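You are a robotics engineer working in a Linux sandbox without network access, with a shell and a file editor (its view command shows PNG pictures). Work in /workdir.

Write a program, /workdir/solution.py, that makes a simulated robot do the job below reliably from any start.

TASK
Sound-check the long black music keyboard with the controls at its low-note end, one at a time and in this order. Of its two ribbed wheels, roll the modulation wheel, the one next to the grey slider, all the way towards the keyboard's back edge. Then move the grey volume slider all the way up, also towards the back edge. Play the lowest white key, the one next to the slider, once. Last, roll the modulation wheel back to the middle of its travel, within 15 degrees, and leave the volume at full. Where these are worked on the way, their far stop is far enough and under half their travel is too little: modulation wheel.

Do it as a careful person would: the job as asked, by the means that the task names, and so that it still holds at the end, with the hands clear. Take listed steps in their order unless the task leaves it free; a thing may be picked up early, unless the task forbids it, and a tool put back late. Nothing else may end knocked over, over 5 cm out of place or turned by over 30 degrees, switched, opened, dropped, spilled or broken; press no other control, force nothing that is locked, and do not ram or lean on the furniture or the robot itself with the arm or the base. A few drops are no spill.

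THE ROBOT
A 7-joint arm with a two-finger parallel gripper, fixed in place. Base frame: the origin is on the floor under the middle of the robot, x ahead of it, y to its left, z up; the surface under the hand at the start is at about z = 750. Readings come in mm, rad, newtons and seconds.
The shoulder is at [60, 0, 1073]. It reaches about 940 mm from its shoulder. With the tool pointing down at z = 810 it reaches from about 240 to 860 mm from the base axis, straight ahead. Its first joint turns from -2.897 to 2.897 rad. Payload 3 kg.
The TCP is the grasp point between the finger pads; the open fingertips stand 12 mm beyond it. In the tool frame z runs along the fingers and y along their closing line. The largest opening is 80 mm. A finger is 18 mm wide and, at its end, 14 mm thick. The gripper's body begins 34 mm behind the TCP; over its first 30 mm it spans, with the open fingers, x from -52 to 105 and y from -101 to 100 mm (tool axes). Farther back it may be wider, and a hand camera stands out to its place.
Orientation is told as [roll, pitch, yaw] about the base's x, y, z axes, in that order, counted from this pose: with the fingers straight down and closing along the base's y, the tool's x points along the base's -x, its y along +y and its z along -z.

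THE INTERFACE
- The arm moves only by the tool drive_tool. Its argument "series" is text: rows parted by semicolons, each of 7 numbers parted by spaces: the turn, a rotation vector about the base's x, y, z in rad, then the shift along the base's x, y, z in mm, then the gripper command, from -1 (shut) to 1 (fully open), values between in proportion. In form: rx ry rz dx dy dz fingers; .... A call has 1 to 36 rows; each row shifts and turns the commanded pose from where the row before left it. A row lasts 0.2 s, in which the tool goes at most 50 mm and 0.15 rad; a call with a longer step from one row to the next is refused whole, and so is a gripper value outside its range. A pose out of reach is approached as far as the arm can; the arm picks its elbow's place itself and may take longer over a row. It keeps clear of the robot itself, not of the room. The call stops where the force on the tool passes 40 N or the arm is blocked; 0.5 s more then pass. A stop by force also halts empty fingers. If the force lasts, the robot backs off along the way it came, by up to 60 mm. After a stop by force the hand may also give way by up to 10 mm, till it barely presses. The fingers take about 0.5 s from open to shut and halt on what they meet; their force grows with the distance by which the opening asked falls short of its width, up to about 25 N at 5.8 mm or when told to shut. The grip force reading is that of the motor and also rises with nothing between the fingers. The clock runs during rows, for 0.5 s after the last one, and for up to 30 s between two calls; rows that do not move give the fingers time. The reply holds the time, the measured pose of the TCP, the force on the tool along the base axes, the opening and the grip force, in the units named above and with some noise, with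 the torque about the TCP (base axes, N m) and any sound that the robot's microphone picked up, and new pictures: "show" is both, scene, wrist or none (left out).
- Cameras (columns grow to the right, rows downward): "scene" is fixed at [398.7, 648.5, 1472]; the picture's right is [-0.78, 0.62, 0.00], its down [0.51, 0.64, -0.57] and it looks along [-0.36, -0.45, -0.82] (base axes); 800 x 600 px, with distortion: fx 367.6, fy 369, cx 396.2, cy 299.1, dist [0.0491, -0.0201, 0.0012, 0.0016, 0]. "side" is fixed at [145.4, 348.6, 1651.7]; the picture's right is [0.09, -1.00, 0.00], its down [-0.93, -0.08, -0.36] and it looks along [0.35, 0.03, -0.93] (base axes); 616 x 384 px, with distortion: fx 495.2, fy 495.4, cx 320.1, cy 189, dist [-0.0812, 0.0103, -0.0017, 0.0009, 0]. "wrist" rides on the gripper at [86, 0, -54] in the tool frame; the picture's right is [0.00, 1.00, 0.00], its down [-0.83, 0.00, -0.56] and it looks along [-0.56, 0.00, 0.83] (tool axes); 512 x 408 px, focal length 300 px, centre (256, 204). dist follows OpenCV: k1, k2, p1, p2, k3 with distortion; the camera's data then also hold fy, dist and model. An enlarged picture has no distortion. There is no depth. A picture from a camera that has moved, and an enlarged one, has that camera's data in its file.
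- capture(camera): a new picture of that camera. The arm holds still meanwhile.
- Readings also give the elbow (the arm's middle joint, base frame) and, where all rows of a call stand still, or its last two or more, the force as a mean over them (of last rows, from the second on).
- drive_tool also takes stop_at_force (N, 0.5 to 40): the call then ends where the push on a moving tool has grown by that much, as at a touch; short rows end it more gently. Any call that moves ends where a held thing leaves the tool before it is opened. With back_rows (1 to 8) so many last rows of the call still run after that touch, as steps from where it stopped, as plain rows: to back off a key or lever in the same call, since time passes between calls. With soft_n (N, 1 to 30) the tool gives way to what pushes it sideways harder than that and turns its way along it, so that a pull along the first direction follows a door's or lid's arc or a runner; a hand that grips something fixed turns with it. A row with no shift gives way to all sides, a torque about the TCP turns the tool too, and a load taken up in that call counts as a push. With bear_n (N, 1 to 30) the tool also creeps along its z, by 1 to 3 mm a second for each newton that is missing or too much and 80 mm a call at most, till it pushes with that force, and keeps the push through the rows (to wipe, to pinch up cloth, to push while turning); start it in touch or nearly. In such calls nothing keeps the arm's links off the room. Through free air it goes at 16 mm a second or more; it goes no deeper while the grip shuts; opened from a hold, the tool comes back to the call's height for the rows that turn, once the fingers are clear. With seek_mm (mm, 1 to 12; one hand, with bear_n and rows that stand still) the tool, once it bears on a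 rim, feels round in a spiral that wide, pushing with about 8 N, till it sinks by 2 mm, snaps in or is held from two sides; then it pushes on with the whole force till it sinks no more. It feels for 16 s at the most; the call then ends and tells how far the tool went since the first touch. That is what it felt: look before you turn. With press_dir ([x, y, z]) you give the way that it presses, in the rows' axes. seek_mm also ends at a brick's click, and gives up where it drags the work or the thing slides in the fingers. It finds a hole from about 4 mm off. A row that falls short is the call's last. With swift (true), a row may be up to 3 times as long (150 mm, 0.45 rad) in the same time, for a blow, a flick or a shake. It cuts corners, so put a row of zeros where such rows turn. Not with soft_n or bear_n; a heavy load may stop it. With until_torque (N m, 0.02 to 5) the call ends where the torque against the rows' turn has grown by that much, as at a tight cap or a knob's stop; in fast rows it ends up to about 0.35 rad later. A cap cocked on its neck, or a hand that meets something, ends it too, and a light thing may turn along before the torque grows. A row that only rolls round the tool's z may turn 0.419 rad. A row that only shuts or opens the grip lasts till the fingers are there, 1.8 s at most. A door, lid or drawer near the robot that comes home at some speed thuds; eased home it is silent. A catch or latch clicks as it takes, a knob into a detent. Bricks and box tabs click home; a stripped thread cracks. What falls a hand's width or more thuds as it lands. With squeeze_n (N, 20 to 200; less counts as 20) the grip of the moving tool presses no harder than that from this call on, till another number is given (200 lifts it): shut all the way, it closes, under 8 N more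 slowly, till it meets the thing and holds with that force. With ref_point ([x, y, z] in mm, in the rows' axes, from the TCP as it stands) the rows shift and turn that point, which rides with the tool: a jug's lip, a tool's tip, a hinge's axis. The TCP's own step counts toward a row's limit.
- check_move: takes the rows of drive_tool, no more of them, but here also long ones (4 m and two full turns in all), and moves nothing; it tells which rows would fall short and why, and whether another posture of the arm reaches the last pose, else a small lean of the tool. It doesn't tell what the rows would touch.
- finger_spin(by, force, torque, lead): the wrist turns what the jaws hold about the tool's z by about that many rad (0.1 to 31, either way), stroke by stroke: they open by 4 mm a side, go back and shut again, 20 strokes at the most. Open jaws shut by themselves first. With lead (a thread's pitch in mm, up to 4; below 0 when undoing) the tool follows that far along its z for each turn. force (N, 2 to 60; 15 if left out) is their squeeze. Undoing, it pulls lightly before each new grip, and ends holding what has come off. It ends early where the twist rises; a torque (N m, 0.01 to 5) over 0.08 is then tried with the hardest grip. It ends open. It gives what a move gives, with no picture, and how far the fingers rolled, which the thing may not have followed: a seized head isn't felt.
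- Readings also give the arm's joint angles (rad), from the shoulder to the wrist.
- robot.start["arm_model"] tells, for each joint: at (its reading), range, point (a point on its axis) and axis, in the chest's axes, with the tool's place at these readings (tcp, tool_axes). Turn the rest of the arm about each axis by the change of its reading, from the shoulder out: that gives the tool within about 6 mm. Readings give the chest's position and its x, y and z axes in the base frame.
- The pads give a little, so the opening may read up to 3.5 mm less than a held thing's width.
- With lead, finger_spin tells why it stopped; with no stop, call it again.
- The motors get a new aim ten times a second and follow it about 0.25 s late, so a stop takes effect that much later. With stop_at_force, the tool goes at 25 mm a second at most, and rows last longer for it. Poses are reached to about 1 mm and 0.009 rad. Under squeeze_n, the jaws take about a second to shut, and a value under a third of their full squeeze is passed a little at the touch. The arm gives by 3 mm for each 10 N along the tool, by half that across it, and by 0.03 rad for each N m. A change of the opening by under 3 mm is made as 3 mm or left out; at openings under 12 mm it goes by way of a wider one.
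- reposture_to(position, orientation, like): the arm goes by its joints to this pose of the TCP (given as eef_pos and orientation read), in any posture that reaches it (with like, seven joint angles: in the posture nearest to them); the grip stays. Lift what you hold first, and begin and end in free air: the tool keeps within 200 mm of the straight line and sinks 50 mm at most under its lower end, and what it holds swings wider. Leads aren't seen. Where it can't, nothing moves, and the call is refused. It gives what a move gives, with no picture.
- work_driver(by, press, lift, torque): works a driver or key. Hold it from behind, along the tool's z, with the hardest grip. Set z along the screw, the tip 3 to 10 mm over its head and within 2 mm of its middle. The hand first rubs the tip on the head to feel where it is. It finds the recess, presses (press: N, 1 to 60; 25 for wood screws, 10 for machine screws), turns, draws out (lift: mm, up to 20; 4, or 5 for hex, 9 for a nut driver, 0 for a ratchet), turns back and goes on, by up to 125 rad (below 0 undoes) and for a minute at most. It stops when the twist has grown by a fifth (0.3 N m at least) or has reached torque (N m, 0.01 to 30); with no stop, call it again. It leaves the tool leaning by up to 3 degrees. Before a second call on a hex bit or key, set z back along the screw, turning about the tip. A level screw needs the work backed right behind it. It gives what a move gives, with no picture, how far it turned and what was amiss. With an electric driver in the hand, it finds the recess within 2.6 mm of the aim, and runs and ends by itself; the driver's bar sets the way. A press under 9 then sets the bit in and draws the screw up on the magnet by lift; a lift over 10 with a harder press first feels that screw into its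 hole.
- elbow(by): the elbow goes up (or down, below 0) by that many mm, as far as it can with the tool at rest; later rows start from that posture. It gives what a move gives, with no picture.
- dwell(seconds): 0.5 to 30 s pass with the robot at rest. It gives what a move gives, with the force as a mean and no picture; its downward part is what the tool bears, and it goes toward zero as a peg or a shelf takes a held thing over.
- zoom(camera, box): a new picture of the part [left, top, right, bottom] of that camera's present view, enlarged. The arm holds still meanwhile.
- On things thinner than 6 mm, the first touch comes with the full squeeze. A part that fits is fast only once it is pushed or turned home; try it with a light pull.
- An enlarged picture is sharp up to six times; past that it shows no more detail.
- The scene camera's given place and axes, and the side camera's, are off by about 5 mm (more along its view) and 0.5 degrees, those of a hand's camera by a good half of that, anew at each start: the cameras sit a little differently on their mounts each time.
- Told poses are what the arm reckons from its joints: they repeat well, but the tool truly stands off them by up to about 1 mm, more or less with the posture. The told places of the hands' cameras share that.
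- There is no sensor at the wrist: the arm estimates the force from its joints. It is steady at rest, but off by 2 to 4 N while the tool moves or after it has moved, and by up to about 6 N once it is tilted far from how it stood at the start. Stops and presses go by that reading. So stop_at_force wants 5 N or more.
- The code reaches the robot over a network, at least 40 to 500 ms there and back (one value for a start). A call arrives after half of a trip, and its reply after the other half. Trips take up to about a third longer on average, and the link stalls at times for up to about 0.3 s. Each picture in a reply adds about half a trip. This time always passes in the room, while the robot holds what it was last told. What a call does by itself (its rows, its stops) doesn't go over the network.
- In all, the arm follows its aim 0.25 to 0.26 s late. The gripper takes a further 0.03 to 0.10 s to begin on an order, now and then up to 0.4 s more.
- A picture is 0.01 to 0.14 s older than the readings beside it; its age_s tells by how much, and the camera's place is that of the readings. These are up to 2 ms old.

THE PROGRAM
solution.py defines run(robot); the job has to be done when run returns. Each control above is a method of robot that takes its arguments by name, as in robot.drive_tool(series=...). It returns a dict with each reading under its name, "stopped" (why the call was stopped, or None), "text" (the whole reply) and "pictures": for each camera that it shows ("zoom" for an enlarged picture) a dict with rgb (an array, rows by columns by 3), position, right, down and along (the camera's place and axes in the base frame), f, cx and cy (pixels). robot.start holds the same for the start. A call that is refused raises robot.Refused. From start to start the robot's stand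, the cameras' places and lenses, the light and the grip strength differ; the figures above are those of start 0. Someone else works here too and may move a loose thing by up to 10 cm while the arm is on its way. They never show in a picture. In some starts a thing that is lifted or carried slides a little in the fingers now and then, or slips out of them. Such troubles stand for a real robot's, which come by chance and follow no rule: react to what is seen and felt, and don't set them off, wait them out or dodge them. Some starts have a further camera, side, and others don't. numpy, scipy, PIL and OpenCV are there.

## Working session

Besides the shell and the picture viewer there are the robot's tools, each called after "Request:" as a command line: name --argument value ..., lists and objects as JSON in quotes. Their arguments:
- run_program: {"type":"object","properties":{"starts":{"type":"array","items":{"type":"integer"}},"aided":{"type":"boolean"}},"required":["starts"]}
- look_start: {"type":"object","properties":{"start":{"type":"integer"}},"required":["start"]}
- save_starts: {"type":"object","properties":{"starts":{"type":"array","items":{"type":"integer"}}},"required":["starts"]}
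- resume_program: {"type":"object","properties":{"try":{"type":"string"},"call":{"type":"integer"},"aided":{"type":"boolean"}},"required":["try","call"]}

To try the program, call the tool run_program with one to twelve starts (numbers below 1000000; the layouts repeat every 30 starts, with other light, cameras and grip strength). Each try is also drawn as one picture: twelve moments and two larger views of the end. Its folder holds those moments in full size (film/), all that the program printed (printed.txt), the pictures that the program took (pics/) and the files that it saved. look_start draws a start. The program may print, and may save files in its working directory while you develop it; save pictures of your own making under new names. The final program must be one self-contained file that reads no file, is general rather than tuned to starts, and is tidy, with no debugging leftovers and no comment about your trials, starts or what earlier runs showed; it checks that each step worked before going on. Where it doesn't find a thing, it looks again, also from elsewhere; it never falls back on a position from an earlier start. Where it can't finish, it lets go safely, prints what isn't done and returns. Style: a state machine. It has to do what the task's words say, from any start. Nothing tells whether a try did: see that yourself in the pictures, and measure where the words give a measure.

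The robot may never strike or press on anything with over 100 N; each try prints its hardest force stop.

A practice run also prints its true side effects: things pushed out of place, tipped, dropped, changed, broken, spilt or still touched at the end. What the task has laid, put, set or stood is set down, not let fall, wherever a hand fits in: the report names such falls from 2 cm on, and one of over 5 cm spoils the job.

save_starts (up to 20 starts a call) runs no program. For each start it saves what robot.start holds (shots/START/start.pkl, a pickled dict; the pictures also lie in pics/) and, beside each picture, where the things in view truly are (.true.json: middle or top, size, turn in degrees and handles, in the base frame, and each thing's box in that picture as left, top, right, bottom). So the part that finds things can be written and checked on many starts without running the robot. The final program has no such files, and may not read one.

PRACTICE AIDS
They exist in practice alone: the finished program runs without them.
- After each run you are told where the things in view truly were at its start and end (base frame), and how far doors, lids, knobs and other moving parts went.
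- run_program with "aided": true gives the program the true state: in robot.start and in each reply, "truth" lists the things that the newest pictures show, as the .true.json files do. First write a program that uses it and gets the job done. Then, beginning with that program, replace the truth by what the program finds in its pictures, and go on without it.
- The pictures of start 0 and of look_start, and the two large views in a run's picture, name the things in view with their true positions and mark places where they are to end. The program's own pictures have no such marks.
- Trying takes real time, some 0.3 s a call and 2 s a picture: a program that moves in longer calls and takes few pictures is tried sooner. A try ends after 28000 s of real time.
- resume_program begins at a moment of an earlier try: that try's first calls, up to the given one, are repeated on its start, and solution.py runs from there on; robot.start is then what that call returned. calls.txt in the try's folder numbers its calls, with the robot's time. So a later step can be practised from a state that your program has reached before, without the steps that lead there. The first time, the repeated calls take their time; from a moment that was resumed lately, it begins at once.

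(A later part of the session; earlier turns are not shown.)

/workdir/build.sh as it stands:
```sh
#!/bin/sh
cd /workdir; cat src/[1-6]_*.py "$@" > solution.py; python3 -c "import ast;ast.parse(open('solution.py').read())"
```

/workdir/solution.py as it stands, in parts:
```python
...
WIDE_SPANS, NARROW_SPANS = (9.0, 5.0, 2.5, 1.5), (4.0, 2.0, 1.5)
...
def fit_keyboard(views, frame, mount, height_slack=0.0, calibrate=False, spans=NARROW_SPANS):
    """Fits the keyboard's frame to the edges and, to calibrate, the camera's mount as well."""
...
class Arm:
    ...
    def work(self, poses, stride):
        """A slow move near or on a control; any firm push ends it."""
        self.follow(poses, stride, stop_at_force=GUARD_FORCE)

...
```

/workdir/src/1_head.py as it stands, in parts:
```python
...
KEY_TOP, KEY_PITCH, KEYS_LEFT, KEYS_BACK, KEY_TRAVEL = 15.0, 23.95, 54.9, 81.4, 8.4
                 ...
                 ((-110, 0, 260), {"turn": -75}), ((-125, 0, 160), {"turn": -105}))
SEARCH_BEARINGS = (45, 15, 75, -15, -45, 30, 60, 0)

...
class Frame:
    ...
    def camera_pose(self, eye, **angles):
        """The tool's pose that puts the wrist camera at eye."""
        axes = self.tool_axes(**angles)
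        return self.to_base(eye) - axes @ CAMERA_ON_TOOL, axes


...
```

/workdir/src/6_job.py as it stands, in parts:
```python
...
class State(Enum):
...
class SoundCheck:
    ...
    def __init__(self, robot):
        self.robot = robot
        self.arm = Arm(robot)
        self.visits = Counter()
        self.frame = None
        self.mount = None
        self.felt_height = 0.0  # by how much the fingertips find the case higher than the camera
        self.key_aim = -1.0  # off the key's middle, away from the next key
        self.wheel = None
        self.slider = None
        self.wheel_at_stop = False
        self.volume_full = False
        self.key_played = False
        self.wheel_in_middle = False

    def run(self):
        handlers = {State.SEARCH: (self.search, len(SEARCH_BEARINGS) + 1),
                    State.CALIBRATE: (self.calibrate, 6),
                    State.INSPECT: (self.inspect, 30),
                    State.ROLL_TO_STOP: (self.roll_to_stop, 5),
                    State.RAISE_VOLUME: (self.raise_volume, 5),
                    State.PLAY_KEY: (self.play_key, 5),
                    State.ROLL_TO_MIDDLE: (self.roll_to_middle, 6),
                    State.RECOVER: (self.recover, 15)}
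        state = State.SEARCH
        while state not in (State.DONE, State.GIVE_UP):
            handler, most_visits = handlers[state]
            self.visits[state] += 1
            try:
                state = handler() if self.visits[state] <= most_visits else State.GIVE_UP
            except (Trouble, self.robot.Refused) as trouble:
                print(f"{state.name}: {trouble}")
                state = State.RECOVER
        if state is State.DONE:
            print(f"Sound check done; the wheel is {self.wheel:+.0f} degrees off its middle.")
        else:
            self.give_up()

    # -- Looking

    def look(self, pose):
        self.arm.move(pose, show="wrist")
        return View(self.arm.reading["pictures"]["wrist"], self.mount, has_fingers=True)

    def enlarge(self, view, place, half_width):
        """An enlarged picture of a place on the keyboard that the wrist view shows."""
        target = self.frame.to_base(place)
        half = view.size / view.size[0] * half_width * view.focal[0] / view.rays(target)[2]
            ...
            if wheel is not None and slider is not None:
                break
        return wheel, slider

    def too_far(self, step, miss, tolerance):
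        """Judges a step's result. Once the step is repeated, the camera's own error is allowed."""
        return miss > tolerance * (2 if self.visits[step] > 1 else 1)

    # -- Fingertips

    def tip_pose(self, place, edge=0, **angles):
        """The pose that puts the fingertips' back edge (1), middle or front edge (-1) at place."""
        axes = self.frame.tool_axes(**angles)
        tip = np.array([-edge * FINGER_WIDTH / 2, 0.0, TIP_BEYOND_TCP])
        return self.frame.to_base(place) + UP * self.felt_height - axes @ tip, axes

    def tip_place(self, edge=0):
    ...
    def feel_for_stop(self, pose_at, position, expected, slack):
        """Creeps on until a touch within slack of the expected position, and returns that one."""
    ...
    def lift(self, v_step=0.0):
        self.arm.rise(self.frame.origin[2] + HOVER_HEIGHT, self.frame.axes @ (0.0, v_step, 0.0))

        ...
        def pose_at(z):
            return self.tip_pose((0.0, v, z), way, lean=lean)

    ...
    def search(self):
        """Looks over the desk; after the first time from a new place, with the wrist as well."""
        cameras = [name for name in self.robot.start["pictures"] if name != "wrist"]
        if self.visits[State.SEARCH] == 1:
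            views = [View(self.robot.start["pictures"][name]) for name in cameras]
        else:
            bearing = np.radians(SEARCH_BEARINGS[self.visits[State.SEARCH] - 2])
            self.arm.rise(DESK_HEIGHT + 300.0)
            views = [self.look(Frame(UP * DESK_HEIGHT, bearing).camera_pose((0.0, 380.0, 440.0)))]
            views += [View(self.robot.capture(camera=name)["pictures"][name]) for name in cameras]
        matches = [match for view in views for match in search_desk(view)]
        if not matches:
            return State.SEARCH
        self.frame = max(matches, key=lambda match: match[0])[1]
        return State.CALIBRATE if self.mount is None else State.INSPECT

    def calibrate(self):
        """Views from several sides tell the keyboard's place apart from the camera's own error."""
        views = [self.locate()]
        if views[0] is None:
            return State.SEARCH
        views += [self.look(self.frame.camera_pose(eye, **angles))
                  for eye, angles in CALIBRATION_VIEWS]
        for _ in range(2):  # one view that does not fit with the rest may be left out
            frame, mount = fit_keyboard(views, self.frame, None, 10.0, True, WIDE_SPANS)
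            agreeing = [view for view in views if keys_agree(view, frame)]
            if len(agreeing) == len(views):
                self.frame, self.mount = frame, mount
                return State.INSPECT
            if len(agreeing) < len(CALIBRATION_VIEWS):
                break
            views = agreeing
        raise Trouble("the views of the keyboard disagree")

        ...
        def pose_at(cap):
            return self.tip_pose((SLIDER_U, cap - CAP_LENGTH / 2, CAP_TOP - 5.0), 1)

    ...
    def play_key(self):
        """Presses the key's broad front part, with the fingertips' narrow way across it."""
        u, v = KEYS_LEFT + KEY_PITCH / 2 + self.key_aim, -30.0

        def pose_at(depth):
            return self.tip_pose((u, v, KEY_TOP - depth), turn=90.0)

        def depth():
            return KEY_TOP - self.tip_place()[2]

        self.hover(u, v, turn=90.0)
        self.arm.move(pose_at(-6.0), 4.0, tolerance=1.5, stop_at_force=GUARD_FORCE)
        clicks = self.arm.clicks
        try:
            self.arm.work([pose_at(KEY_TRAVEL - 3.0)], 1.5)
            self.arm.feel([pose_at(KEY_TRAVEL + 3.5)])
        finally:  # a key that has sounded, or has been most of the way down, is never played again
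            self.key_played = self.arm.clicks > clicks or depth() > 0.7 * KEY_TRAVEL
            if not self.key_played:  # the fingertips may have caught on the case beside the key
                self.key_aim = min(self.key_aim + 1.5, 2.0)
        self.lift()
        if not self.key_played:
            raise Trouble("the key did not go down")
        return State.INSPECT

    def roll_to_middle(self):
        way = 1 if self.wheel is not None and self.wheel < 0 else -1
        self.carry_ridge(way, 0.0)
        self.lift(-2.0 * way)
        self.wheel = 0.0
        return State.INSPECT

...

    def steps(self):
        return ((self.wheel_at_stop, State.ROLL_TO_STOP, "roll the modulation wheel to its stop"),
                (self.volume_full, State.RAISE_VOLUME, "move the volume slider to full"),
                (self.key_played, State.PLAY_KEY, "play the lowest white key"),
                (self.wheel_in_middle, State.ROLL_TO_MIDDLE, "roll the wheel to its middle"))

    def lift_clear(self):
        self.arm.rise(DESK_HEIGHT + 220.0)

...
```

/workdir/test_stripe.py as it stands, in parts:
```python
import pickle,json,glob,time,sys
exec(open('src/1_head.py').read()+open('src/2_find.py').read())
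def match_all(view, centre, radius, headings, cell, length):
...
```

Request:
run_program --starts '[6,21]' --aided true

```text
start 6: the program ran to its end; ended at 139 s after 44 calls; force stops 0; side effects: none; picture: runs/017_start6/film.png
truly, at the start (base frame, mm): modulation wheel middle [460.0, 467.0, 790.0], turned to -0.0 degrees (shut 0.0, open 80.0); volume slider middle [482.0, 444.0, 813.0], slid to 22.0 (shut 0.0, open 44.0); first octave c key middle [513.0, 428.0, 799.0], turned to -0.0 degrees (shut 0.0, open 3.0); pitch wheel middle [438.0, 488.0, 790.0], turned to -0.0 degrees (shut -40.0, open 40.0); octave down button middle [480.0, 531.0, 807.0], slid to -0.0 (shut 0.0, open 2.0); first octave d key middle [532.0, 411.0, 799.0], turned to -0.0 degrees (shut 0.0, open 3.0); octave up button middle [502.0, 511.0, 807.0], slid to -0.0 (shut 0.0, open 2.0); midi keyboard power switch middle [525.0, 488.0, 808.0], turned to 10.0 degrees (shut -10.0, open 10.0); first octave e key middle [550.0, 392.0, 799.0], turned to -0.0 degrees (shut 0.0, open 3.0); first octave c sharp key middle [544.0, 444.0, 804.0], turned to -0.0 degrees (shut 0.0, open 3.0); microphone receiver middle [353.0, 593.0, 754.0], turned 40.0 degrees; first octave f key middle [563.0, 378.0, 799.0], turned to -0.0 degrees (shut 0.0, open 3.0); first octave d sharp key middle [564.0, 424.0, 804.0], turned to -0.0 degrees (shut 0.0, open 3.0); first octave g key middle [583.0, 361.0, 799.0], turned to -0.0 degrees (shut 0.0, open 3.0); usb stick middle [275.0, 651.0, 754.0], turned 25.0 degrees; first octave f sharp key middle [595.0, 395.0, 804.0], turned to -0.0 degrees (shut 0.0, open 3.0)
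truly, at the end (base frame, mm): modulation wheel middle [460.0, 467.0, 790.0], turned to -0.0 degrees (shut 0.0, open 80.0); volume slider middle [482.0, 444.0, 813.0], slid to 22.0 (shut 0.0, open 44.0); first octave c key middle [513.0, 428.0, 799.0], turned to -0.0 degrees (shut 0.0, open 3.0); first octave c sharp key middle [544.0, 444.0, 804.0], turned to -0.0 degrees (shut 0.0, open 3.0); midi keyboard power switch middle [525.0, 488.0, 808.0], turned to 10.0 degrees (shut -10.0, open 10.0); first octave d key middle [532.0, 411.0, 799.0], turned to -0.0 degrees (shut 0.0, open 3.0); first octave d sharp key middle [564.0, 424.0, 804.0], turned to -0.0 degrees (shut 0.0, open 3.0); octave up button middle [502.0, 511.0, 807.0], slid to -0.0 (shut 0.0, open 2.0); first octave e key middle [550.0, 392.0, 799.0], turned to -0.0 degrees (shut 0.0, open 3.0); octave down button middle [480.0, 531.0, 807.0], slid to -0.0 (shut 0.0, open 2.0); first octave f key middle [563.0, 378.0, 799.0], turned to -0.0 degrees (shut 0.0, open 3.0); first octave f sharp key middle [595.0, 395.0, 804.0], turned to -0.0 degrees (shut 0.0, open 3.0); pitch wheel middle [438.0, 488.0, 790.0], turned to -0.0 degrees (shut -40.0, open 40.0); first octave g key middle [583.0, 361.0, 799.0], turned to -0.0 degrees (shut 0.0, open 3.0); first octave g sharp key middle [615.0, 376.0, 804.0], turned to -0.0 degrees (shut 0.0, open 3.0); first octave a key middle [601.0, 343.0, 799.0], turned to -0.0 degrees (shut 0.0, open 3.0)
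truly, parts that move: modulation wheel turns from 0 (shut) to 80 (open) degrees: -0 at the start, -0 to -0 on the way, -0 at the end; volume slider slides from 0 (shut) to 44 (open) mm: 22 at the start, 22 to 22 on the way, 22 at the end; first octave c key turns from 0 (shut) to 3 (open) degrees: -0 at the start, -0 to 3.4 on the way, -0 at the end; pitch wheel turns from -40 (shut) to 40 (open) degrees: -0 at the start, -0 to -0 on the way, -0 at the end; octave down button slides from 0 (shut) to 2 (open) mm: -0 at the start, -0 to -0 on the way, -0 at the end; first octave d key turns from 0 (shut) to 3 (open) degrees: -0 at the start, -0 to -0 on the way, -0 at the end; octave up button slides from 0 (shut) to 2 (open) mm: -0 at the start, -0 to -0 on the way, -0 at the end; midi keyboard power switch turns from -10 (shut) to 10 (open) degrees: 10 at the start, 10 to 10 on the way, 10 at the end
PLAY_KEY: something was in the way (stopped in row 8: the force on the tool changed by as much as was asked; the commanded pose now lies on the row's line, as far along as the tool got)
PLAY_KEY: something was in the way (stopped in row 8: the force on the tool changed by as much as was asked; the commanded pose now lies on the row's line, as far along as the tool got)
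Sound check done; the wheel is -38 degrees off its middle.
cal [458.9 466.5 789.8] 46.14 mount [-0.4 -1.7 -7. ] | read -37.0 -0.6 | hover [ 0.2 -0.4] | read -38.0 -1.0 | hover [0.  0.3] | read -37.5 -0.6 | hover [0.4 0.1] | key clicks 1 | read -38.0 -1.0

start 21: the program ran to its end; ended at 69 s after 23 calls; force stops 0; side effects: none; picture: runs/017_start21/film.png
truly, at the start (base frame, mm): modulation wheel middle [531.0, 396.0, 790.0], turned to -0.0 degrees (shut 0.0, open 80.0); volume slider middle [553.0, 374.0, 813.0], slid to 22.0 (shut 0.0, open 44.0); first octave c key middle [583.0, 358.0, 799.0], turned to -0.0 degrees (shut 0.0, open 3.0); first octave f key middle [634.0, 307.0, 799.0], turned to -0.0 degrees (shut 0.0, open 3.0); first octave e key middle [621.0, 322.0, 799.0], turned to -0.0 degrees (shut 0.0, open 3.0); first octave d key middle [603.0, 341.0, 799.0], turned to -0.0 degrees (shut 0.0, open 3.0); first octave g key middle [654.0, 291.0, 799.0], turned to -0.0 degrees (shut 0.0, open 3.0); first octave a key middle [672.0, 273.0, 799.0], turned to -0.0 degrees (shut 0.0, open 3.0); first octave b key middle [690.0, 254.0, 799.0], turned to -0.0 degrees (shut 0.0, open 3.0); second octave c key middle [705.0, 242.0, 799.0], turned to -0.0 degrees (shut 0.0, open 3.0); first octave d sharp key middle [635.0, 353.0, 804.0], turned to -0.0 degrees (shut 0.0, open 3.0); first octave f sharp key middle [665.0, 324.0, 804.0], turned to -0.0 degrees (shut 0.0, open 3.0); first octave c sharp key middle [614.0, 373.0, 804.0], turned to -0.0 degrees (shut 0.0, open 3.0); pitch wheel middle [509.0, 417.0, 790.0], turned to -0.0 degrees (shut -40.0, open 40.0); first octave g sharp key middle [685.0, 305.0, 804.0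], turned to -0.0 degrees (shut 0.0, open 3.0); second octave d key middle [724.0, 224.0, 799.0], turned to -0.0 degrees (shut 0.0, open 3.0)
truly, at the end (base frame, mm): modulation wheel middle [531.0, 396.0, 790.0], turned to -0.0 degrees (shut 0.0, open 80.0); volume slider middle [553.0, 374.0, 813.0], slid to 22.0 (shut 0.0, open 44.0); first octave c key middle [583.0, 358.0, 799.0], turned to -0.0 degrees (shut 0.0, open 3.0); first octave c sharp key middle [614.0, 373.0, 804.0], turned to -0.0 degrees (shut 0.0, open 3.0); midi keyboard power switch middle [595.0, 418.0, 808.0], turned to 10.0 degrees (shut -10.0, open 10.0); first octave d key middle [603.0, 341.0, 799.0], turned to -0.0 degrees (shut 0.0, open 3.0); first octave d sharp key middle [635.0, 353.0, 804.0], turned to -0.0 degrees (shut 0.0, open 3.0); octave up button middle [572.0, 440.0, 807.0], slid to -0.0 (shut 0.0, open 2.0); first octave e key middle [621.0, 322.0, 799.0], turned to -0.0 degrees (shut 0.0, open 3.0); octave down button middle [551.0, 461.0, 807.0], slid to -0.0 (shut 0.0, open 2.0); first octave f key middle [634.0, 307.0, 799.0], turned to -0.0 degrees (shut 0.0, open 3.0); first octave f sharp key middle [665.0, 324.0, 804.0], turned to -0.0 degrees (shut 0.0, open 3.0); pitch wheel middle [509.0, 417.0, 790.0], turned to -0.0 degrees (shut -40.0, open 40.0); first octave g key middle [654.0, 291.0, 799.0], turned to -0.0 degrees (shut 0.0, open 3.0); first octave g sharp key middle [685.0, 305.0, 804.0], turned to -0.0 degrees (shut 0.0, open 3.0); first octave a key middle [672.0, 273.0, 799.0], turned to -0.0 degrees (shut 0.0, open 3.0)
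truly, parts that move: modulation wheel turns from 0 (shut) to 80 (open) degrees: -0 at the start, -0 to -0 on the way, -0 at the end; volume slider slides from 0 (shut) to 44 (open) mm: 22 at the start, 22 to 22 on the way, 22 at the end; first octave c key turns from 0 (shut) to 3 (open) degrees: -0 at the start, -0 to 3.4 on the way, -0 at the end; first octave f key turns from 0 (shut) to 3 (open) degrees: -0 at the start, -0 to -0 on the way, -0 at the end; first octave e key turns from 0 (shut) to 3 (open) degrees: -0 at the start, -0 to -0 on the way, -0 at the end; first octave d key turns from 0 (shut) to 3 (open) degrees: -0 at the start, -0 to 3.3 on the way, -0 at the end; first octave g key turns from 0 (shut) to 3 (open) degrees: -0 at the start, -0 to -0 on the way, -0 at the end; first octave a key turns from 0 (shut) to 3 (open) degrees: -0 at the start, -0 to -0 on the way, -0 at the end
Sound check done; the wheel is -40 degrees off its middle.
cal [532.3 397.3 790.5] 45.84 mount [-0.6  1.8 -3.1] | read -39.5 -1.6 | hover [ 0.1 -0.3] | key clicks 2 | read -40.0 -2.0
```

```bash
cd /workdir && python3 - <<'EOF'
def sub(path, old, new):
    s=open(path).read(); assert s.count(old)==1,(path,old,s.count(old)); open(path,'w').write(s.replace(old,new))
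J='src/6_job.py'; H='src/1_head.py'
s=open(J).read()
a=s.index("        try:\n            self.arm.work([pose_at(KEY_TRAVEL - 3.0)], 1.5)"); b=s.index("    def roll_to_middle")
s=s[:a]+'''        try:
            self.arm.work([pose_at(KEY_TRAVEL - 4.0)], 1.5)
            self.feel_for_stop(pose_at, depth, KEY_TRAVEL, 3.0)
        except Trouble as trouble:
            print(f"The key's stroke did not end as it should: {trouble}")
        # A key that has sounded, or has been most of the way down, is never played again.
        self.key_played = self.arm.clicks > clicks or depth() > 0.7 * KEY_TRAVEL
        if not self.key_played:  # the fingertips may have caught on the case beside the key
            self.key_aim = min(self.key_aim + 1.5, 1.5)
        self.lift()
        return State.INSPECT

'''+s[b:]
open(J,'w').write(s)
sub(J,'self.key_aim = -1.0  #','self.key_aim = -1.7  #')
sub(J,'{self.wheel:+.0f} degrees','{abs(self.wheel):.0f} degrees')
sub(H,'SEARCH_BEARINGS = (45, 15, 75, -15, -45, 30, 60, 0)','SEARCH_BEARINGS = (0, 30, 60, -30, 15, 45, 75, -15)\nLOOKOUT = (0.0, 380.0, 440.0)')
sub(J,'camera_pose((0.0, 380.0, 440.0))','camera_pose(LOOKOUT)')
sub(J,'''            frame, mount = fit_keyboard(views, self.frame, None, 10.0, True, WIDE_SPANS)
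''','''            frame, mount = fit_keyboard(views, self.frame, None, height_slack=10.0, calibrate=True,
                                        spans=WIDE_SPANS)
''')
# keep the judging helper with the other bookkeeping
s=open(J).read()
a=s.index("    def too_far"); b=s.index("    # -- Fingertips")
helper=s[a:b]; s=s[:a]+s[b:]
a=s.index("    def steps(self):"); b=s.index("    def lift_clear")
steps=s[a:b]; s=s[:a]+s[b:]
s=s.replace("    # -- Looking\n","    # -- Progress\n\n"+steps.replace('def steps(self):\n','def steps(self):\n        """The steps in their order: (whether it is done, its state, its words)."""\n')+helper+"    # -- Looking\n")
open(J,'w').write(s)
EOF
./build.sh; awk 'length>100{print FILENAME": "FNR}' solution.py; python3 -m pyflakes solution.py 2>&1 | head; python3 - <<'EOF'
import re
s=open('/workdir/solution.py').read()
for n in set(re.findall(r'\b[A-Z][A-Z_]{2,}\b',s))|set(re.findall(r'def (\w+)',s)):
    if len(re.findall(r'\b'+n+r'\b',s))<2: print('once',n)
EOF
sed -n '/^# ---- The job/,$p' solution.py
```

```text
python3.13: No module named pyflakes
once TM_CCORR
# ---- The job

class State(Enum):
    SEARCH = auto()
    CALIBRATE = auto()
    INSPECT = auto()
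    ROLL_TO_STOP = auto()
    RAISE_VOLUME = auto()
    PLAY_KEY = auto()
    ROLL_TO_MIDDLE = auto()
    RECOVER = auto()
    DONE = auto()
    GIVE_UP = auto()


class SoundCheck:
    """Each state is a method that returns the next state; INSPECT checks each step's result."""

    def __init__(self, robot):
        self.robot = robot
        self.arm = Arm(robot)
        self.visits = Counter()
        self.frame = None
        self.mount = None
        self.felt_height = 0.0  # by how much the fingertips find the case higher than the camera
        self.key_aim = -1.7  # off the key's middle, away from the next key
        self.wheel = None
        self.slider = None
        self.wheel_at_stop = False
        self.volume_full = False
        self.key_played = False
        self.wheel_in_middle = False

    def run(self):
        handlers = {State.SEARCH: (self.search, len(SEARCH_BEARINGS) + 1),
                    State.CALIBRATE: (self.calibrate, 6),
                    State.INSPECT: (self.inspect, 30),
                    State.ROLL_TO_STOP: (self.roll_to_stop, 5),
                    State.RAISE_VOLUME: (self.raise_volume, 5),
                    State.PLAY_KEY: (self.play_key, 5),
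                    State.ROLL_TO_MIDDLE: (self.roll_to_middle, 6),
                    State.RECOVER: (self.recover, 15)}
        state = State.SEARCH
        while state not in (State.DONE, State.GIVE_UP):
            handler, most_visits = handlers[state]
            self.visits[state] += 1
            try:
                state = handler() if self.visits[state] <= most_visits else State.GIVE_UP
            except (Trouble, self.robot.Refused) as trouble:
                print(f"{state.name}: {trouble}")
                state = State.RECOVER
        if state is State.DONE:
            print(f"Sound check done; the wheel is {abs(self.wheel):.0f} degrees off its middle.")
        else:
            self.give_up()

    # -- Progress

    def steps(self):
        """The steps in their order: (whether it is done, its state, its words)."""
        return ((self.wheel_at_stop, State.ROLL_TO_STOP, "roll the modulation wheel to its stop"),
                (self.volume_full, State.RAISE_VOLUME, "move the volume slider to full"),
                (self.key_played, State.PLAY_KEY, "play the lowest white key"),
                (self.wheel_in_middle, State.ROLL_TO_MIDDLE, "roll the wheel to its middle"))

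    def too_far(self, step, miss, tolerance):
        """Judges a step's result. Once the step is repeated, the camera's own error is allowed."""
        return miss > tolerance * (2 if self.visits[step] > 1 else 1)

    # -- Looking

    def look(self, pose):
        self.arm.move(pose, show="wrist")
        return View(self.arm.reading["pictures"]["wrist"], self.mount, has_fingers=True)

    def enlarge(self, view, place, half_width):
        """An enlarged picture of a place on the keyboard that the wrist view shows."""
        target = self.frame.to_base(place)
        half = view.size / view.size[0] * half_width * view.focal[0] / view.rays(target)[2]
        centre = np.clip(view.project(target)[0], half, view.size - half)
        box = [int(x) for x in (*(centre - half), *(centre + half))]
        return View(self.robot.zoom(camera="wrist", box=box)["pictures"]["zoom"], self.mount)

    def locate(self):
        """Finds the keyboard from above, also if it has been moved. Returns the view or None."""
        for _ in range(3):
            last = self.frame
            view = self.look(last.camera_pose(OVERVIEW))
            headings = last.heading + np.radians(np.arange(-30, 31, 2))
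            score, frame = match_pattern(view, last.origin, 130.0, headings, 3, 220)[0]
            if score < MATCH_NEARBY:
                return None
            slack = 10.0 if self.mount is None else 0.0
            self.frame = fit_keyboard([view], frame, self.mount, slack, spans=WIDE_SPANS)[0]
            if self.frame.distance(last) < 20.0 and keys_agree(view, self.frame):
                return view if keys_count_right(view, self.frame) else None
        return None

    def read_controls(self):
        """The wheel's angle and the slider's place as seen from the side; None where unclear."""
        ridge, cap = np.zeros(len(WHEEL_ANGLES)), np.zeros(len(SLIDER_PLACES))
        wheel = slider = None
        for eye, angles in CONTROL_VIEWS:
            view = self.look(self.frame.camera_pose(eye, **angles))
            if wheel is None:
                ridge += ridge_evidence(self.enlarge(view, (0, 0, 22), 45.0), self.frame)
                wheel = clear_peak(WHEEL_ANGLES, ridge, 8.0, 0.005)
            if slider is None:
                cap += cap_evidence(self.enlarge(view, (SLIDER_U, 0, CAP_TOP), 45.0), self.frame)
                slider = clear_peak(SLIDER_PLACES, cap, CAP_LENGTH, 0.25)
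            if wheel is not None and slider is not None:
                break
        return wheel, slider

    # -- Fingertips

    def tip_pose(self, place, edge=0, **angles):
        """The pose that puts the fingertips' back edge (1), middle or front edge (-1) at place."""
        axes = self.frame.tool_axes(**angles)
        tip = np.array([-edge * FINGER_WIDTH / 2, 0.0, TIP_BEYOND_TCP])
        return self.frame.to_base(place) + UP * self.felt_height - axes @ tip, axes

    def tip_place(self, edge=0):
        position, axes = self.arm.pose
        tip = np.array([-edge * FINGER_WIDTH / 2, 0.0, TIP_BEYOND_TCP])
        return self.frame.to_local(position + axes @ tip - UP * self.felt_height)

    def rim_pose(self, angle, way):
        """The fingertips' leading edge at an angle, their flat end just clear of rim and case."""
        lean = np.clip(way * angle, 5.0, 22.0)
        radius = (WHEEL_RADIUS + RIM_GAP) / np.cos(np.radians(max(way * angle - lean, 0.0)))
        v, z = radius * np.sin(np.radians(angle)), radius * np.cos(np.radians(angle))
        return self.tip_pose((0.0, v, max(z, case_top(v) + CASE_GAP)), way, lean=way * lean)

    def hover(self, u, v, edge=0, **angles):
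        """Goes over a place, and checks from there that the keyboard is still where it was."""
        view = self.look(self.tip_pose((u, v, HOVER_HEIGHT), edge, **angles))
        frame = fit_keyboard([view], self.frame, self.mount)[0]
        if not (frame.distance(self.frame) <= 4.0 and keys_agree(view, frame)
                and keys_count_right(view, frame)):
            raise Trouble("the keyboard is not where it was")
        self.frame = frame
        self.arm.move(self.tip_pose((u, v, CAP_TOP + 12.0), edge, **angles), 10.0, tolerance=2.0)

    def feel_for_stop(self, pose_at, position, expected, slack):
        """Creeps on until a touch within slack of the expected position, and returns that one."""
        for _ in range(3):
            path = np.linspace(position(), expected + slack, 6)[1:]
            if not self.arm.feel([pose_at(step) for step in path]):
                raise Trouble("no stop was felt")
            if (position() - expected) / slack > -1.0:
                return position()
        raise Trouble("something resists before the stop")

    def lift(self, v_step=0.0):
        self.arm.rise(self.frame.origin[2] + HOVER_HEIGHT, self.frame.axes @ (0.0, v_step, 0.0))

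    def carry_ridge(self, way, end):
        """Feels down to the case beside the wheel, then carries the ridge round to an angle."""
        v, lean = -way * WHEEL_RADIUS, way * 5.0
        surface = case_top(v)

        def pose_at(z):
            return self.tip_pose((0.0, v, z), way, lean=lean)

        self.hover(0.0, v, way, lean=lean)
        self.arm.work([pose_at(surface + 5.0)], 4.0)
        touch = self.feel_for_stop(pose_at, lambda: self.tip_place(way)[2], surface, -3.5)
        self.felt_height += touch - surface
        self.wheel = None
        first, last = -way * (WHEEL_STOP + RIDGE_HALF_ANGLE), end - way * RIDGE_HALF_ANGLE
        angles = np.linspace(first, last, int(abs(last - first) / 4.0) + 2)
        self.arm.work([pose_at(surface + CASE_GAP)] + [self.rim_pose(a, way) for a in angles], 2.5)

    # -- States

    def search(self):
        """Looks over the desk; after the first time from a new place, with the wrist as well."""
        cameras = [name for name in self.robot.start["pictures"] if name != "wrist"]
        if self.visits[State.SEARCH] == 1:
            views = [View(self.robot.start["pictures"][name]) for name in cameras]
        else:
            bearing = np.radians(SEARCH_BEARINGS[self.visits[State.SEARCH] - 2])
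            self.arm.rise(DESK_HEIGHT + 300.0)
            views = [self.look(Frame(UP * DESK_HEIGHT, bearing).camera_pose(LOOKOUT))]
            views += [View(self.robot.capture(camera=name)["pictures"][name]) for name in cameras]
        matches = [match for view in views for match in search_desk(view)]
        if not matches:
            return State.SEARCH
        self.frame = max(matches, key=lambda match: match[0])[1]
        return State.CALIBRATE if self.mount is None else State.INSPECT

    def calibrate(self):
        """Views from several sides tell the keyboard's place apart from the camera's own error."""
        views = [self.locate()]
        if views[0] is None:
            return State.SEARCH
        views += [self.look(self.frame.camera_pose(eye, **angles))
                  for eye, angles in CALIBRATION_VIEWS]
        for _ in range(2):  # one view that does not fit with the rest may be left out
            frame, mount = fit_keyboard(views, self.frame, None, height_slack=10.0, calibrate=True,
                                        spans=WIDE_SPANS)
            agreeing = [view for view in views if keys_agree(view, frame)]
            if len(agreeing) == len(views):
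                self.frame, self.mount = frame, mount
                return State.INSPECT
            if len(agreeing) < len(CALIBRATION_VIEWS):
                break
            views = agreeing
        raise Trouble("the views of the keyboard disagree")

    def inspect(self):
        """Reads the controls with the hand clear, and picks the first step that is still due."""
        if self.locate() is None:
            return State.SEARCH
        before = self.frame
        wheel, slider = self.read_controls()
        if self.locate() is None:
            return State.SEARCH
        if self.frame.distance(before) > 2.0:
            return State.INSPECT
        if wheel is None:
            print("The wheel's ridge is not clear in the pictures; going by the fingertips.")
        else:
            self.wheel = wheel
            if not self.key_played and self.too_far(State.ROLL_TO_STOP, WHEEL_STOP - wheel, 5.0):
                self.wheel_at_stop = False
        self.slider = slider
        if slider is not None and self.too_far(State.RAISE_VOLUME, SLIDER_FULL - slider, 1.7):
            self.volume_full = False
        self.wheel_in_middle = (self.key_played and self.wheel is not None
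                                and not self.too_far(State.ROLL_TO_MIDDLE, abs(self.wheel), 6.0))
        return next((state for done, state, _ in self.steps() if not done), State.DONE)

    def roll_to_stop(self):
        def ridge_angle():
            _, v, z = self.tip_place(1)
            return np.degrees(np.arctan2(v, z)) + RIDGE_HALF_ANGLE

        self.carry_ridge(1, WHEEL_STOP - 6.0)
        self.feel_for_stop(lambda angle: self.rim_pose(angle - RIDGE_HALF_ANGLE, 1), ridge_angle,
                           WHEEL_STOP, 9.0)
        self.lift()
        self.wheel, self.wheel_at_stop = WHEEL_STOP, True
        return State.INSPECT

    def raise_volume(self):
        def pose_at(cap):
            return self.tip_pose((SLIDER_U, cap - CAP_LENGTH / 2, CAP_TOP - 5.0), 1)

        start = (SLIDER_LOW if self.slider is None else self.slider) - 6.0
        self.hover(SLIDER_U, start - CAP_LENGTH / 2, 1)
        self.arm.work([pose_at(start)], 4.0)
        self.arm.work([pose_at(SLIDER_FULL - 3.0)], 2.5)
        self.feel_for_stop(pose_at, lambda: self.tip_place(1)[1] + CAP_LENGTH / 2, SLIDER_FULL, 4.5)
        self.lift(-2.0)
        self.volume_full = True
        return State.INSPECT

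    def play_key(self):
        """Presses the key's broad front part, with the fingertips' narrow way across it."""
        u, v = KEYS_LEFT + KEY_PITCH / 2 + self.key_aim, -30.0

        def pose_at(depth):
            return self.tip_pose((u, v, KEY_TOP - depth), turn=90.0)

        def depth():
            return KEY_TOP - self.tip_place()[2]

        self.hover(u, v, turn=90.0)
        self.arm.move(pose_at(-6.0), 4.0, tolerance=1.5, stop_at_force=GUARD_FORCE)
        clicks = self.arm.clicks
        try:
            self.arm.work([pose_at(KEY_TRAVEL - 4.0)], 1.5)
            self.feel_for_stop(pose_at, depth, KEY_TRAVEL, 3.0)
        except Trouble as trouble:
            print(f"The key's stroke did not end as it should: {trouble}")
        # A key that has sounded, or has been most of the way down, is never played again.
        self.key_played = self.arm.clicks > clicks or depth() > 0.7 * KEY_TRAVEL
        if not self.key_played:  # the fingertips may have caught on the case beside the key
            self.key_aim = min(self.key_aim + 1.5, 1.5)
        self.lift()
        return State.INSPECT

    def roll_to_middle(self):
        way = 1 if self.wheel is not None and self.wheel < 0 else -1
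        self.carry_ridge(way, 0.0)
        self.lift(-2.0 * way)
        self.wheel = 0.0
        return State.INSPECT

    def recover(self):
        self.lift_clear()
        if self.frame is None:
            return State.SEARCH
        return State.CALIBRATE if self.mount is None else State.INSPECT

    # -- Ending

    def lift_clear(self):
        self.arm.rise(DESK_HEIGHT + 220.0)

    def give_up(self):
        try:
            self.lift_clear()
        except Trouble as trouble:
            print(f"The hand could not be lifted clear: {trouble}")
        print("Not done: " + "; ".join(text for done, _, text in self.steps() if not done))


def run(robot):
    SoundCheck(robot).run()
```

```bash
cd /workdir && ./build.sh && md5sum solution.py && grep -n -i -E "practice|pickle|open\(|truth|debug|trial" solution.py
```

```text
c5306993f9f17557b5f919680cd394c0  solution.py
299:        trial = apply(change)[0]
300:        misses = [edge_errors(view, trial, found) for view, found in zip(views, sightings)]
```

Request:
run_program --starts '[616,1247,20028,333349,8126,54327,900028,4440,70202,123455,555548,86415]'

```text
start 616: the program ran to its end; ended at 158 s after 56 calls; force stops 0; side effects: none; picture: runs/018_start616/film.png
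truly, at the start (base frame, mm): modulation wheel middle [495.0, 432.0, 790.0], turned to -0.0 degrees (shut 0.0, open 80.0); volume slider middle [518.0, 409.0, 813.0], slid to 22.0 (shut 0.0, open 44.0); first octave c key middle [548.0, 393.0, 799.0], turned to -0.0 degrees (shut 0.0, open 3.0); pitch wheel middle [474.0, 453.0, 790.0], turned to -0.0 degrees (shut -40.0, open 40.0); octave down button middle [515.0, 496.0, 807.0], slid to -0.0 (shut 0.0, open 2.0); microphone receiver middle [388.0, 558.0, 754.0], turned 40.0 degrees; octave up button middle [537.0, 475.0, 807.0], slid to -0.0 (shut 0.0, open 2.0); midi keyboard power switch middle [560.0, 453.0, 808.0], turned to 10.0 degrees (shut -10.0, open 10.0); usb stick middle [310.0, 616.0, 754.0], turned 25.0 degrees; first octave d key middle [568.0, 376.0, 799.0], turned to -0.0 degrees (shut 0.0, open 3.0); first octave c sharp key middle [579.0, 409.0, 804.0], turned to -0.0 degrees (shut 0.0, open 3.0); usb stick middle [421.0, 632.0, 754.0], turned 17.0 degrees; usb stick middle [330.0, 656.0, 754.0], turned 33.0 degrees; first octave e key middle [586.0, 357.0, 799.0], turned to -0.0 degrees (shut 0.0, open 3.0); usb stick middle [376.0, 653.0, 754.0], turned 55.0 degrees; first octave d sharp key middle [600.0, 389.0, 804.0], turned to -0.0 degrees (shut 0.0, open 3.0)
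truly, at the end (base frame, mm): modulation wheel middle [495.0, 432.0, 790.0], turned to 38.8 degrees (shut 0.0, open 80.0); volume slider middle [533.0, 425.0, 813.0], slid to 44.0 (shut 0.0, open 44.0); first octave c key middle [548.0, 393.0, 799.0], turned to -0.0 degrees (shut 0.0, open 3.0); first octave c sharp key middle [579.0, 409.0, 804.0], turned to -0.0 degrees (shut 0.0, open 3.0); midi keyboard power switch middle [560.0, 453.0, 808.0], turned to 10.0 degrees (shut -10.0, open 10.0); first octave d key middle [568.0, 376.0, 799.0], turned to -0.0 degrees (shut 0.0, open 3.0); octave up button middle [537.0, 475.0, 807.0], slid to -0.0 (shut 0.0, open 2.0); first octave d sharp key middle [600.0, 389.0, 804.0], turned to -0.0 degrees (shut 0.0, open 3.0); first octave e key middle [586.0, 357.0, 799.0], turned to -0.0 degrees (shut 0.0, open 3.0); octave down button middle [515.0, 496.0, 807.0], slid to -0.0 (shut 0.0, open 2.0); first octave f key middle [599.0, 343.0, 799.0], turned to -0.0 degrees (shut 0.0, open 3.0); first octave f sharp key middle [630.0, 360.0, 804.0], turned to -0.0 degrees (shut 0.0, open 3.0); pitch wheel middle [474.0, 453.0, 790.0], turned to -0.0 degrees (shut -40.0, open 40.0); first octave g key middle [618.0, 326.0, 799.0], turned to -0.0 degrees (shut 0.0, open 3.0); first octave g sharp key middle [650.0, 341.0, 804.0], turned to -0.0 degrees (shut 0.0, open 3.0); first octave a key middle [637.0, 308.0, 799.0], turned to -0.0 degrees (shut 0.0, open 3.0)
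truly, parts that move: modulation wheel turns from 0 (shut) to 80 (open) degrees: -0 at the start, -0 to 80 on the way, 38.8 at the end; volume slider slides from 0 (shut) to 44 (open) mm: 22 at the start, 22 to 44 on the way, 44 at the end; first octave c key turns from 0 (shut) to 3 (open) degrees: -0 at the start, -0 to 3.4 on the way, -0 at the end; pitch wheel turns from -40 (shut) to 40 (open) degrees: -0 at the start, -0 to -0 on the way, -0 at the end; octave down button slides from 0 (shut) to 2 (open) mm: -0 at the start, -0 to -0 on the way, -0 at the end; octave up button slides from 0 (shut) to 2 (open) mm: -0 at the start, -0 to -0 on the way, -0 at the end; midi keyboard power switch turns from -10 (shut) to 10 (open) degrees: 10 at the start, 10 to 10 on the way, 10 at the end; first octave d key turns from 0 (shut) to 3 (open) degrees: -0 at the start, -0 to -0 on the way, -0 at the end
Sound check done; the wheel is 0 degrees off its middle.

start 1247: the program ran to its end; ended at 151 s after 57 calls; force stops 0; side effects: none; picture: runs/018_start1247/film.png
truly, at the start (base frame, mm): modulation wheel middle [531.0, 396.0, 790.0], turned to -0.0 degrees (shut 0.0, open 80.0); volume slider middle [553.0, 374.0, 813.0], slid to 22.0 (shut 0.0, open 44.0); first octave c key middle [583.0, 358.0, 799.0], turned to -0.0 degrees (shut 0.0, open 3.0); pitch wheel middle [509.0, 417.0, 790.0], turned to -0.0 degrees (shut -40.0, open 40.0); octave down button middle [551.0, 461.0, 807.0], slid to -0.0 (shut 0.0, open 2.0); octave up button middle [572.0, 440.0, 807.0], slid to -0.0 (shut 0.0, open 2.0); midi keyboard power switch middle [595.0, 418.0, 808.0], turned to 10.0 degrees (shut -10.0, open 10.0); first octave d key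 middle [603.0, 341.0, 799.0], turned to -0.0 degrees (shut 0.0, open 3.0); first octave c sharp key middle [614.0, 373.0, 804.0], turned to -0.0 degrees (shut 0.0, open 3.0); microphone receiver middle [423.0, 522.0, 754.0], turned 40.0 degrees; first octave e key middle [621.0, 322.0, 799.0], turned to -0.0 degrees (shut 0.0, open 3.0); first octave d sharp key middle [635.0, 353.0, 804.0], turned to -0.0 degrees (shut 0.0, open 3.0); first octave f key middle [634.0, 307.0, 799.0], turned to -0.0 degrees (shut 0.0, open 3.0); usb stick middle [346.0, 580.0, 754.0], turned 25.0 degrees; first octave g key middle [654.0, 291.0, 799.0], turned to -0.0 degrees (shut 0.0, open 3.0); first octave f sharp key middle [665.0, 324.0, 804.0], turned to -0.0 degrees (shut 0.0, open 3.0)
truly, at the end (base frame, mm): modulation wheel middle [531.0, 397.0, 790.0], turned to 39.2 degrees (shut 0.0, open 80.0); volume slider middle [568.0, 389.0, 813.0], slid to 44.0 (shut 0.0, open 44.0); first octave c key middle [583.0, 358.0, 799.0], turned to -0.0 degrees (shut 0.0, open 3.0); first octave c sharp key middle [614.0, 373.0, 804.0], turned to -0.0 degrees (shut 0.0, open 3.0); midi keyboard power switch middle [595.0, 418.0, 808.0], turned to 10.0 degrees (shut -10.0, open 10.0); first octave d key middle [603.0, 341.0, 799.0], turned to -0.0 degrees (shut 0.0, open 3.0); first octave d sharp key middle [635.0, 353.0, 804.0], turned to -0.0 degrees (shut 0.0, open 3.0); octave up button middle [572.0, 440.0, 807.0], slid to -0.0 (shut 0.0, open 2.0); first octave e key middle [621.0, 322.0, 799.0], turned to -0.0 degrees (shut 0.0, open 3.0); octave down button middle [551.0, 461.0, 807.0], slid to -0.0 (shut 0.0, open 2.0); first octave f key middle [634.0, 307.0, 799.0], turned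 to -0.0 degrees (shut 0.0, open 3.0); first octave f sharp key middle [665.0, 324.0, 804.0], turned to -0.0 degrees (shut 0.0, open 3.0); pitch wheel middle [509.0, 417.0, 790.0], turned to -0.0 degrees (shut -40.0, open 40.0); first octave g key middle [654.0, 291.0, 799.0], turned to -0.0 degrees (shut 0.0, open 3.0); first octave g sharp key middle [685.0, 305.0, 804.0], turned to -0.0 degrees (shut 0.0, open 3.0); first octave a key middle [672.0, 273.0, 799.0], turned to -0.0 degrees (shut 0.0, open 3.0)
truly, parts that move: modulation wheel turns from 0 (shut) to 80 (open) degrees: -0 at the start, -0 to 80 on the way, 39.2 at the end; volume slider slides from 0 (shut) to 44 (open) mm: 22 at the start, 22 to 44 on the way, 44 at the end; first octave c key turns from 0 (shut) to 3 (open) degrees: -0 at the start, -0 to 3.4 on the way, -0 at the end; pitch wheel turns from -40 (shut) to 40 (open) degrees: -0 at the start, -0 to -0 on the way, -0 at the end; octave down button slides from 0 (shut) to 2 (open) mm: -0 at the start, -0 to -0 on the way, -0 at the end; octave up button slides from 0 (shut) to 2 (open) mm: -0 at the start, -0 to -0 on the way, -0 at the end; midi keyboard power switch turns from -10 (shut) to 10 (open) degrees: 10 at the start, 10 to 10 on the way, 10 at the end; first octave d key turns from 0 (shut) to 3 (open) degrees: -0 at the start, -0 to -0 on the way, -0 at the end
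Sound check done; the wheel is 2 degrees off its middle.

start 20028: the program ran to its end; ended at 157 s after 56 calls; force stops 0; side effects: none; picture: runs/018_start20028/film.png
truly, at the start (base frame, mm): modulation wheel middle [495.0, 432.0, 790.0], turned to -0.0 degrees (shut 0.0, open 80.0); volume slider middle [518.0, 409.0, 813.0], slid to 22.0 (shut 0.0, open 44.0); first octave c key middle [548.0, 393.0, 799.0], turned to -0.0 degrees (shut 0.0, open 3.0); first octave d key middle [568.0, 376.0, 799.0], turned to -0.0 degrees (shut 0.0, open 3.0); first octave e key middle [586.0, 357.0, 799.0], turned to -0.0 degrees (shut 0.0, open 3.0); first octave f key middle [599.0, 343.0, 799.0], turned to -0.0 degrees (shut 0.0, open 3.0); first octave g key middle [618.0, 326.0, 799.0], turned to -0.0 degrees (shut 0.0, open 3.0); pitch wheel middle [474.0, 453.0, 790.0], turned to -0.0 degrees (shut -40.0, open 40.0); first octave a key middle [637.0, 308.0, 799.0], turned to -0.0 degrees (shut 0.0, open 3.0); first octave c sharp key middle [579.0, 409.0, 804.0], turned to -0.0 degrees (shut 0.0, open 3.0); first octave d sharp key middle [600.0, 389.0, 804.0], turned to -0.0 degrees (shut 0.0, open 3.0); first octave b key middle [654.0, 290.0, 799.0], turned to -0.0 degrees (shut 0.0, open 3.0); first octave f sharp key middle [630.0, 360.0, 804.0], turned to -0.0 degrees (shut 0.0, open 3.0); midi keyboard power switch middle [560.0, 453.0, 808.0], turned to 10.0 degrees (shut -10.0, open 10.0); first octave g sharp key middle [650.0, 341.0, 804.0], turned to -0.0 degrees (shut 0.0, open 3.0); second octave c key middle [669.0, 277.0, 799.0], turned to -0.0 degrees (shut 0.0, open 3.0)
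truly, at the end (base frame, mm): modulation wheel middle [495.0, 432.0, 790.0], turned to 40.2 degrees (shut 0.0, open 80.0); volume slider middle [533.0, 425.0, 813.0], slid to 44.0 (shut 0.0, open 44.0); first octave c key middle [548.0, 393.0, 799.0], turned to -0.0 degrees (shut 0.0, open 3.0); first octave c sharp key middle [579.0, 409.0, 804.0], turned to -0.0 degrees (shut 0.0, open 3.0); midi keyboard power switch middle [560.0, 453.0, 808.0], turned to 10.0 degrees (shut -10.0, open 10.0); first octave d key middle [568.0, 376.0, 799.0], turned to -0.0 degrees (shut 0.0, open 3.0); first octave d sharp key middle [600.0, 389.0, 804.0], turned to -0.0 degrees (shut 0.0, open 3.0); octave up button middle [537.0, 475.0, 807.0], slid to -0.0 (shut 0.0, open 2.0); first octave e key middle [586.0, 357.0, 799.0], turned to -0.0 degrees (shut 0.0, open 3.0); octave down button middle [515.0, 496.0, 807.0], slid to -0.0 (shut 0.0, open 2.0); first octave f key middle [599.0, 343.0, 799.0], turned to -0.0 degrees (shut 0.0, open 3.0); first octave f sharp key middle [630.0, 360.0, 804.0], turned to -0.0 degrees (shut 0.0, open 3.0); pitch wheel middle [474.0, 453.0, 790.0], turned to -0.0 degrees (shut -40.0, open 40.0); first octave g key middle [618.0, 326.0, 799.0], turned to -0.0 degrees (shut 0.0, open 3.0); first octave g sharp key middle [650.0, 341.0, 804.0], turned to -0.0 degrees (shut 0.0, open 3.0); first octave a key middle [637.0, 308.0, 799.0], turned to -0.0 degrees (shut 0.0, open 3.0)
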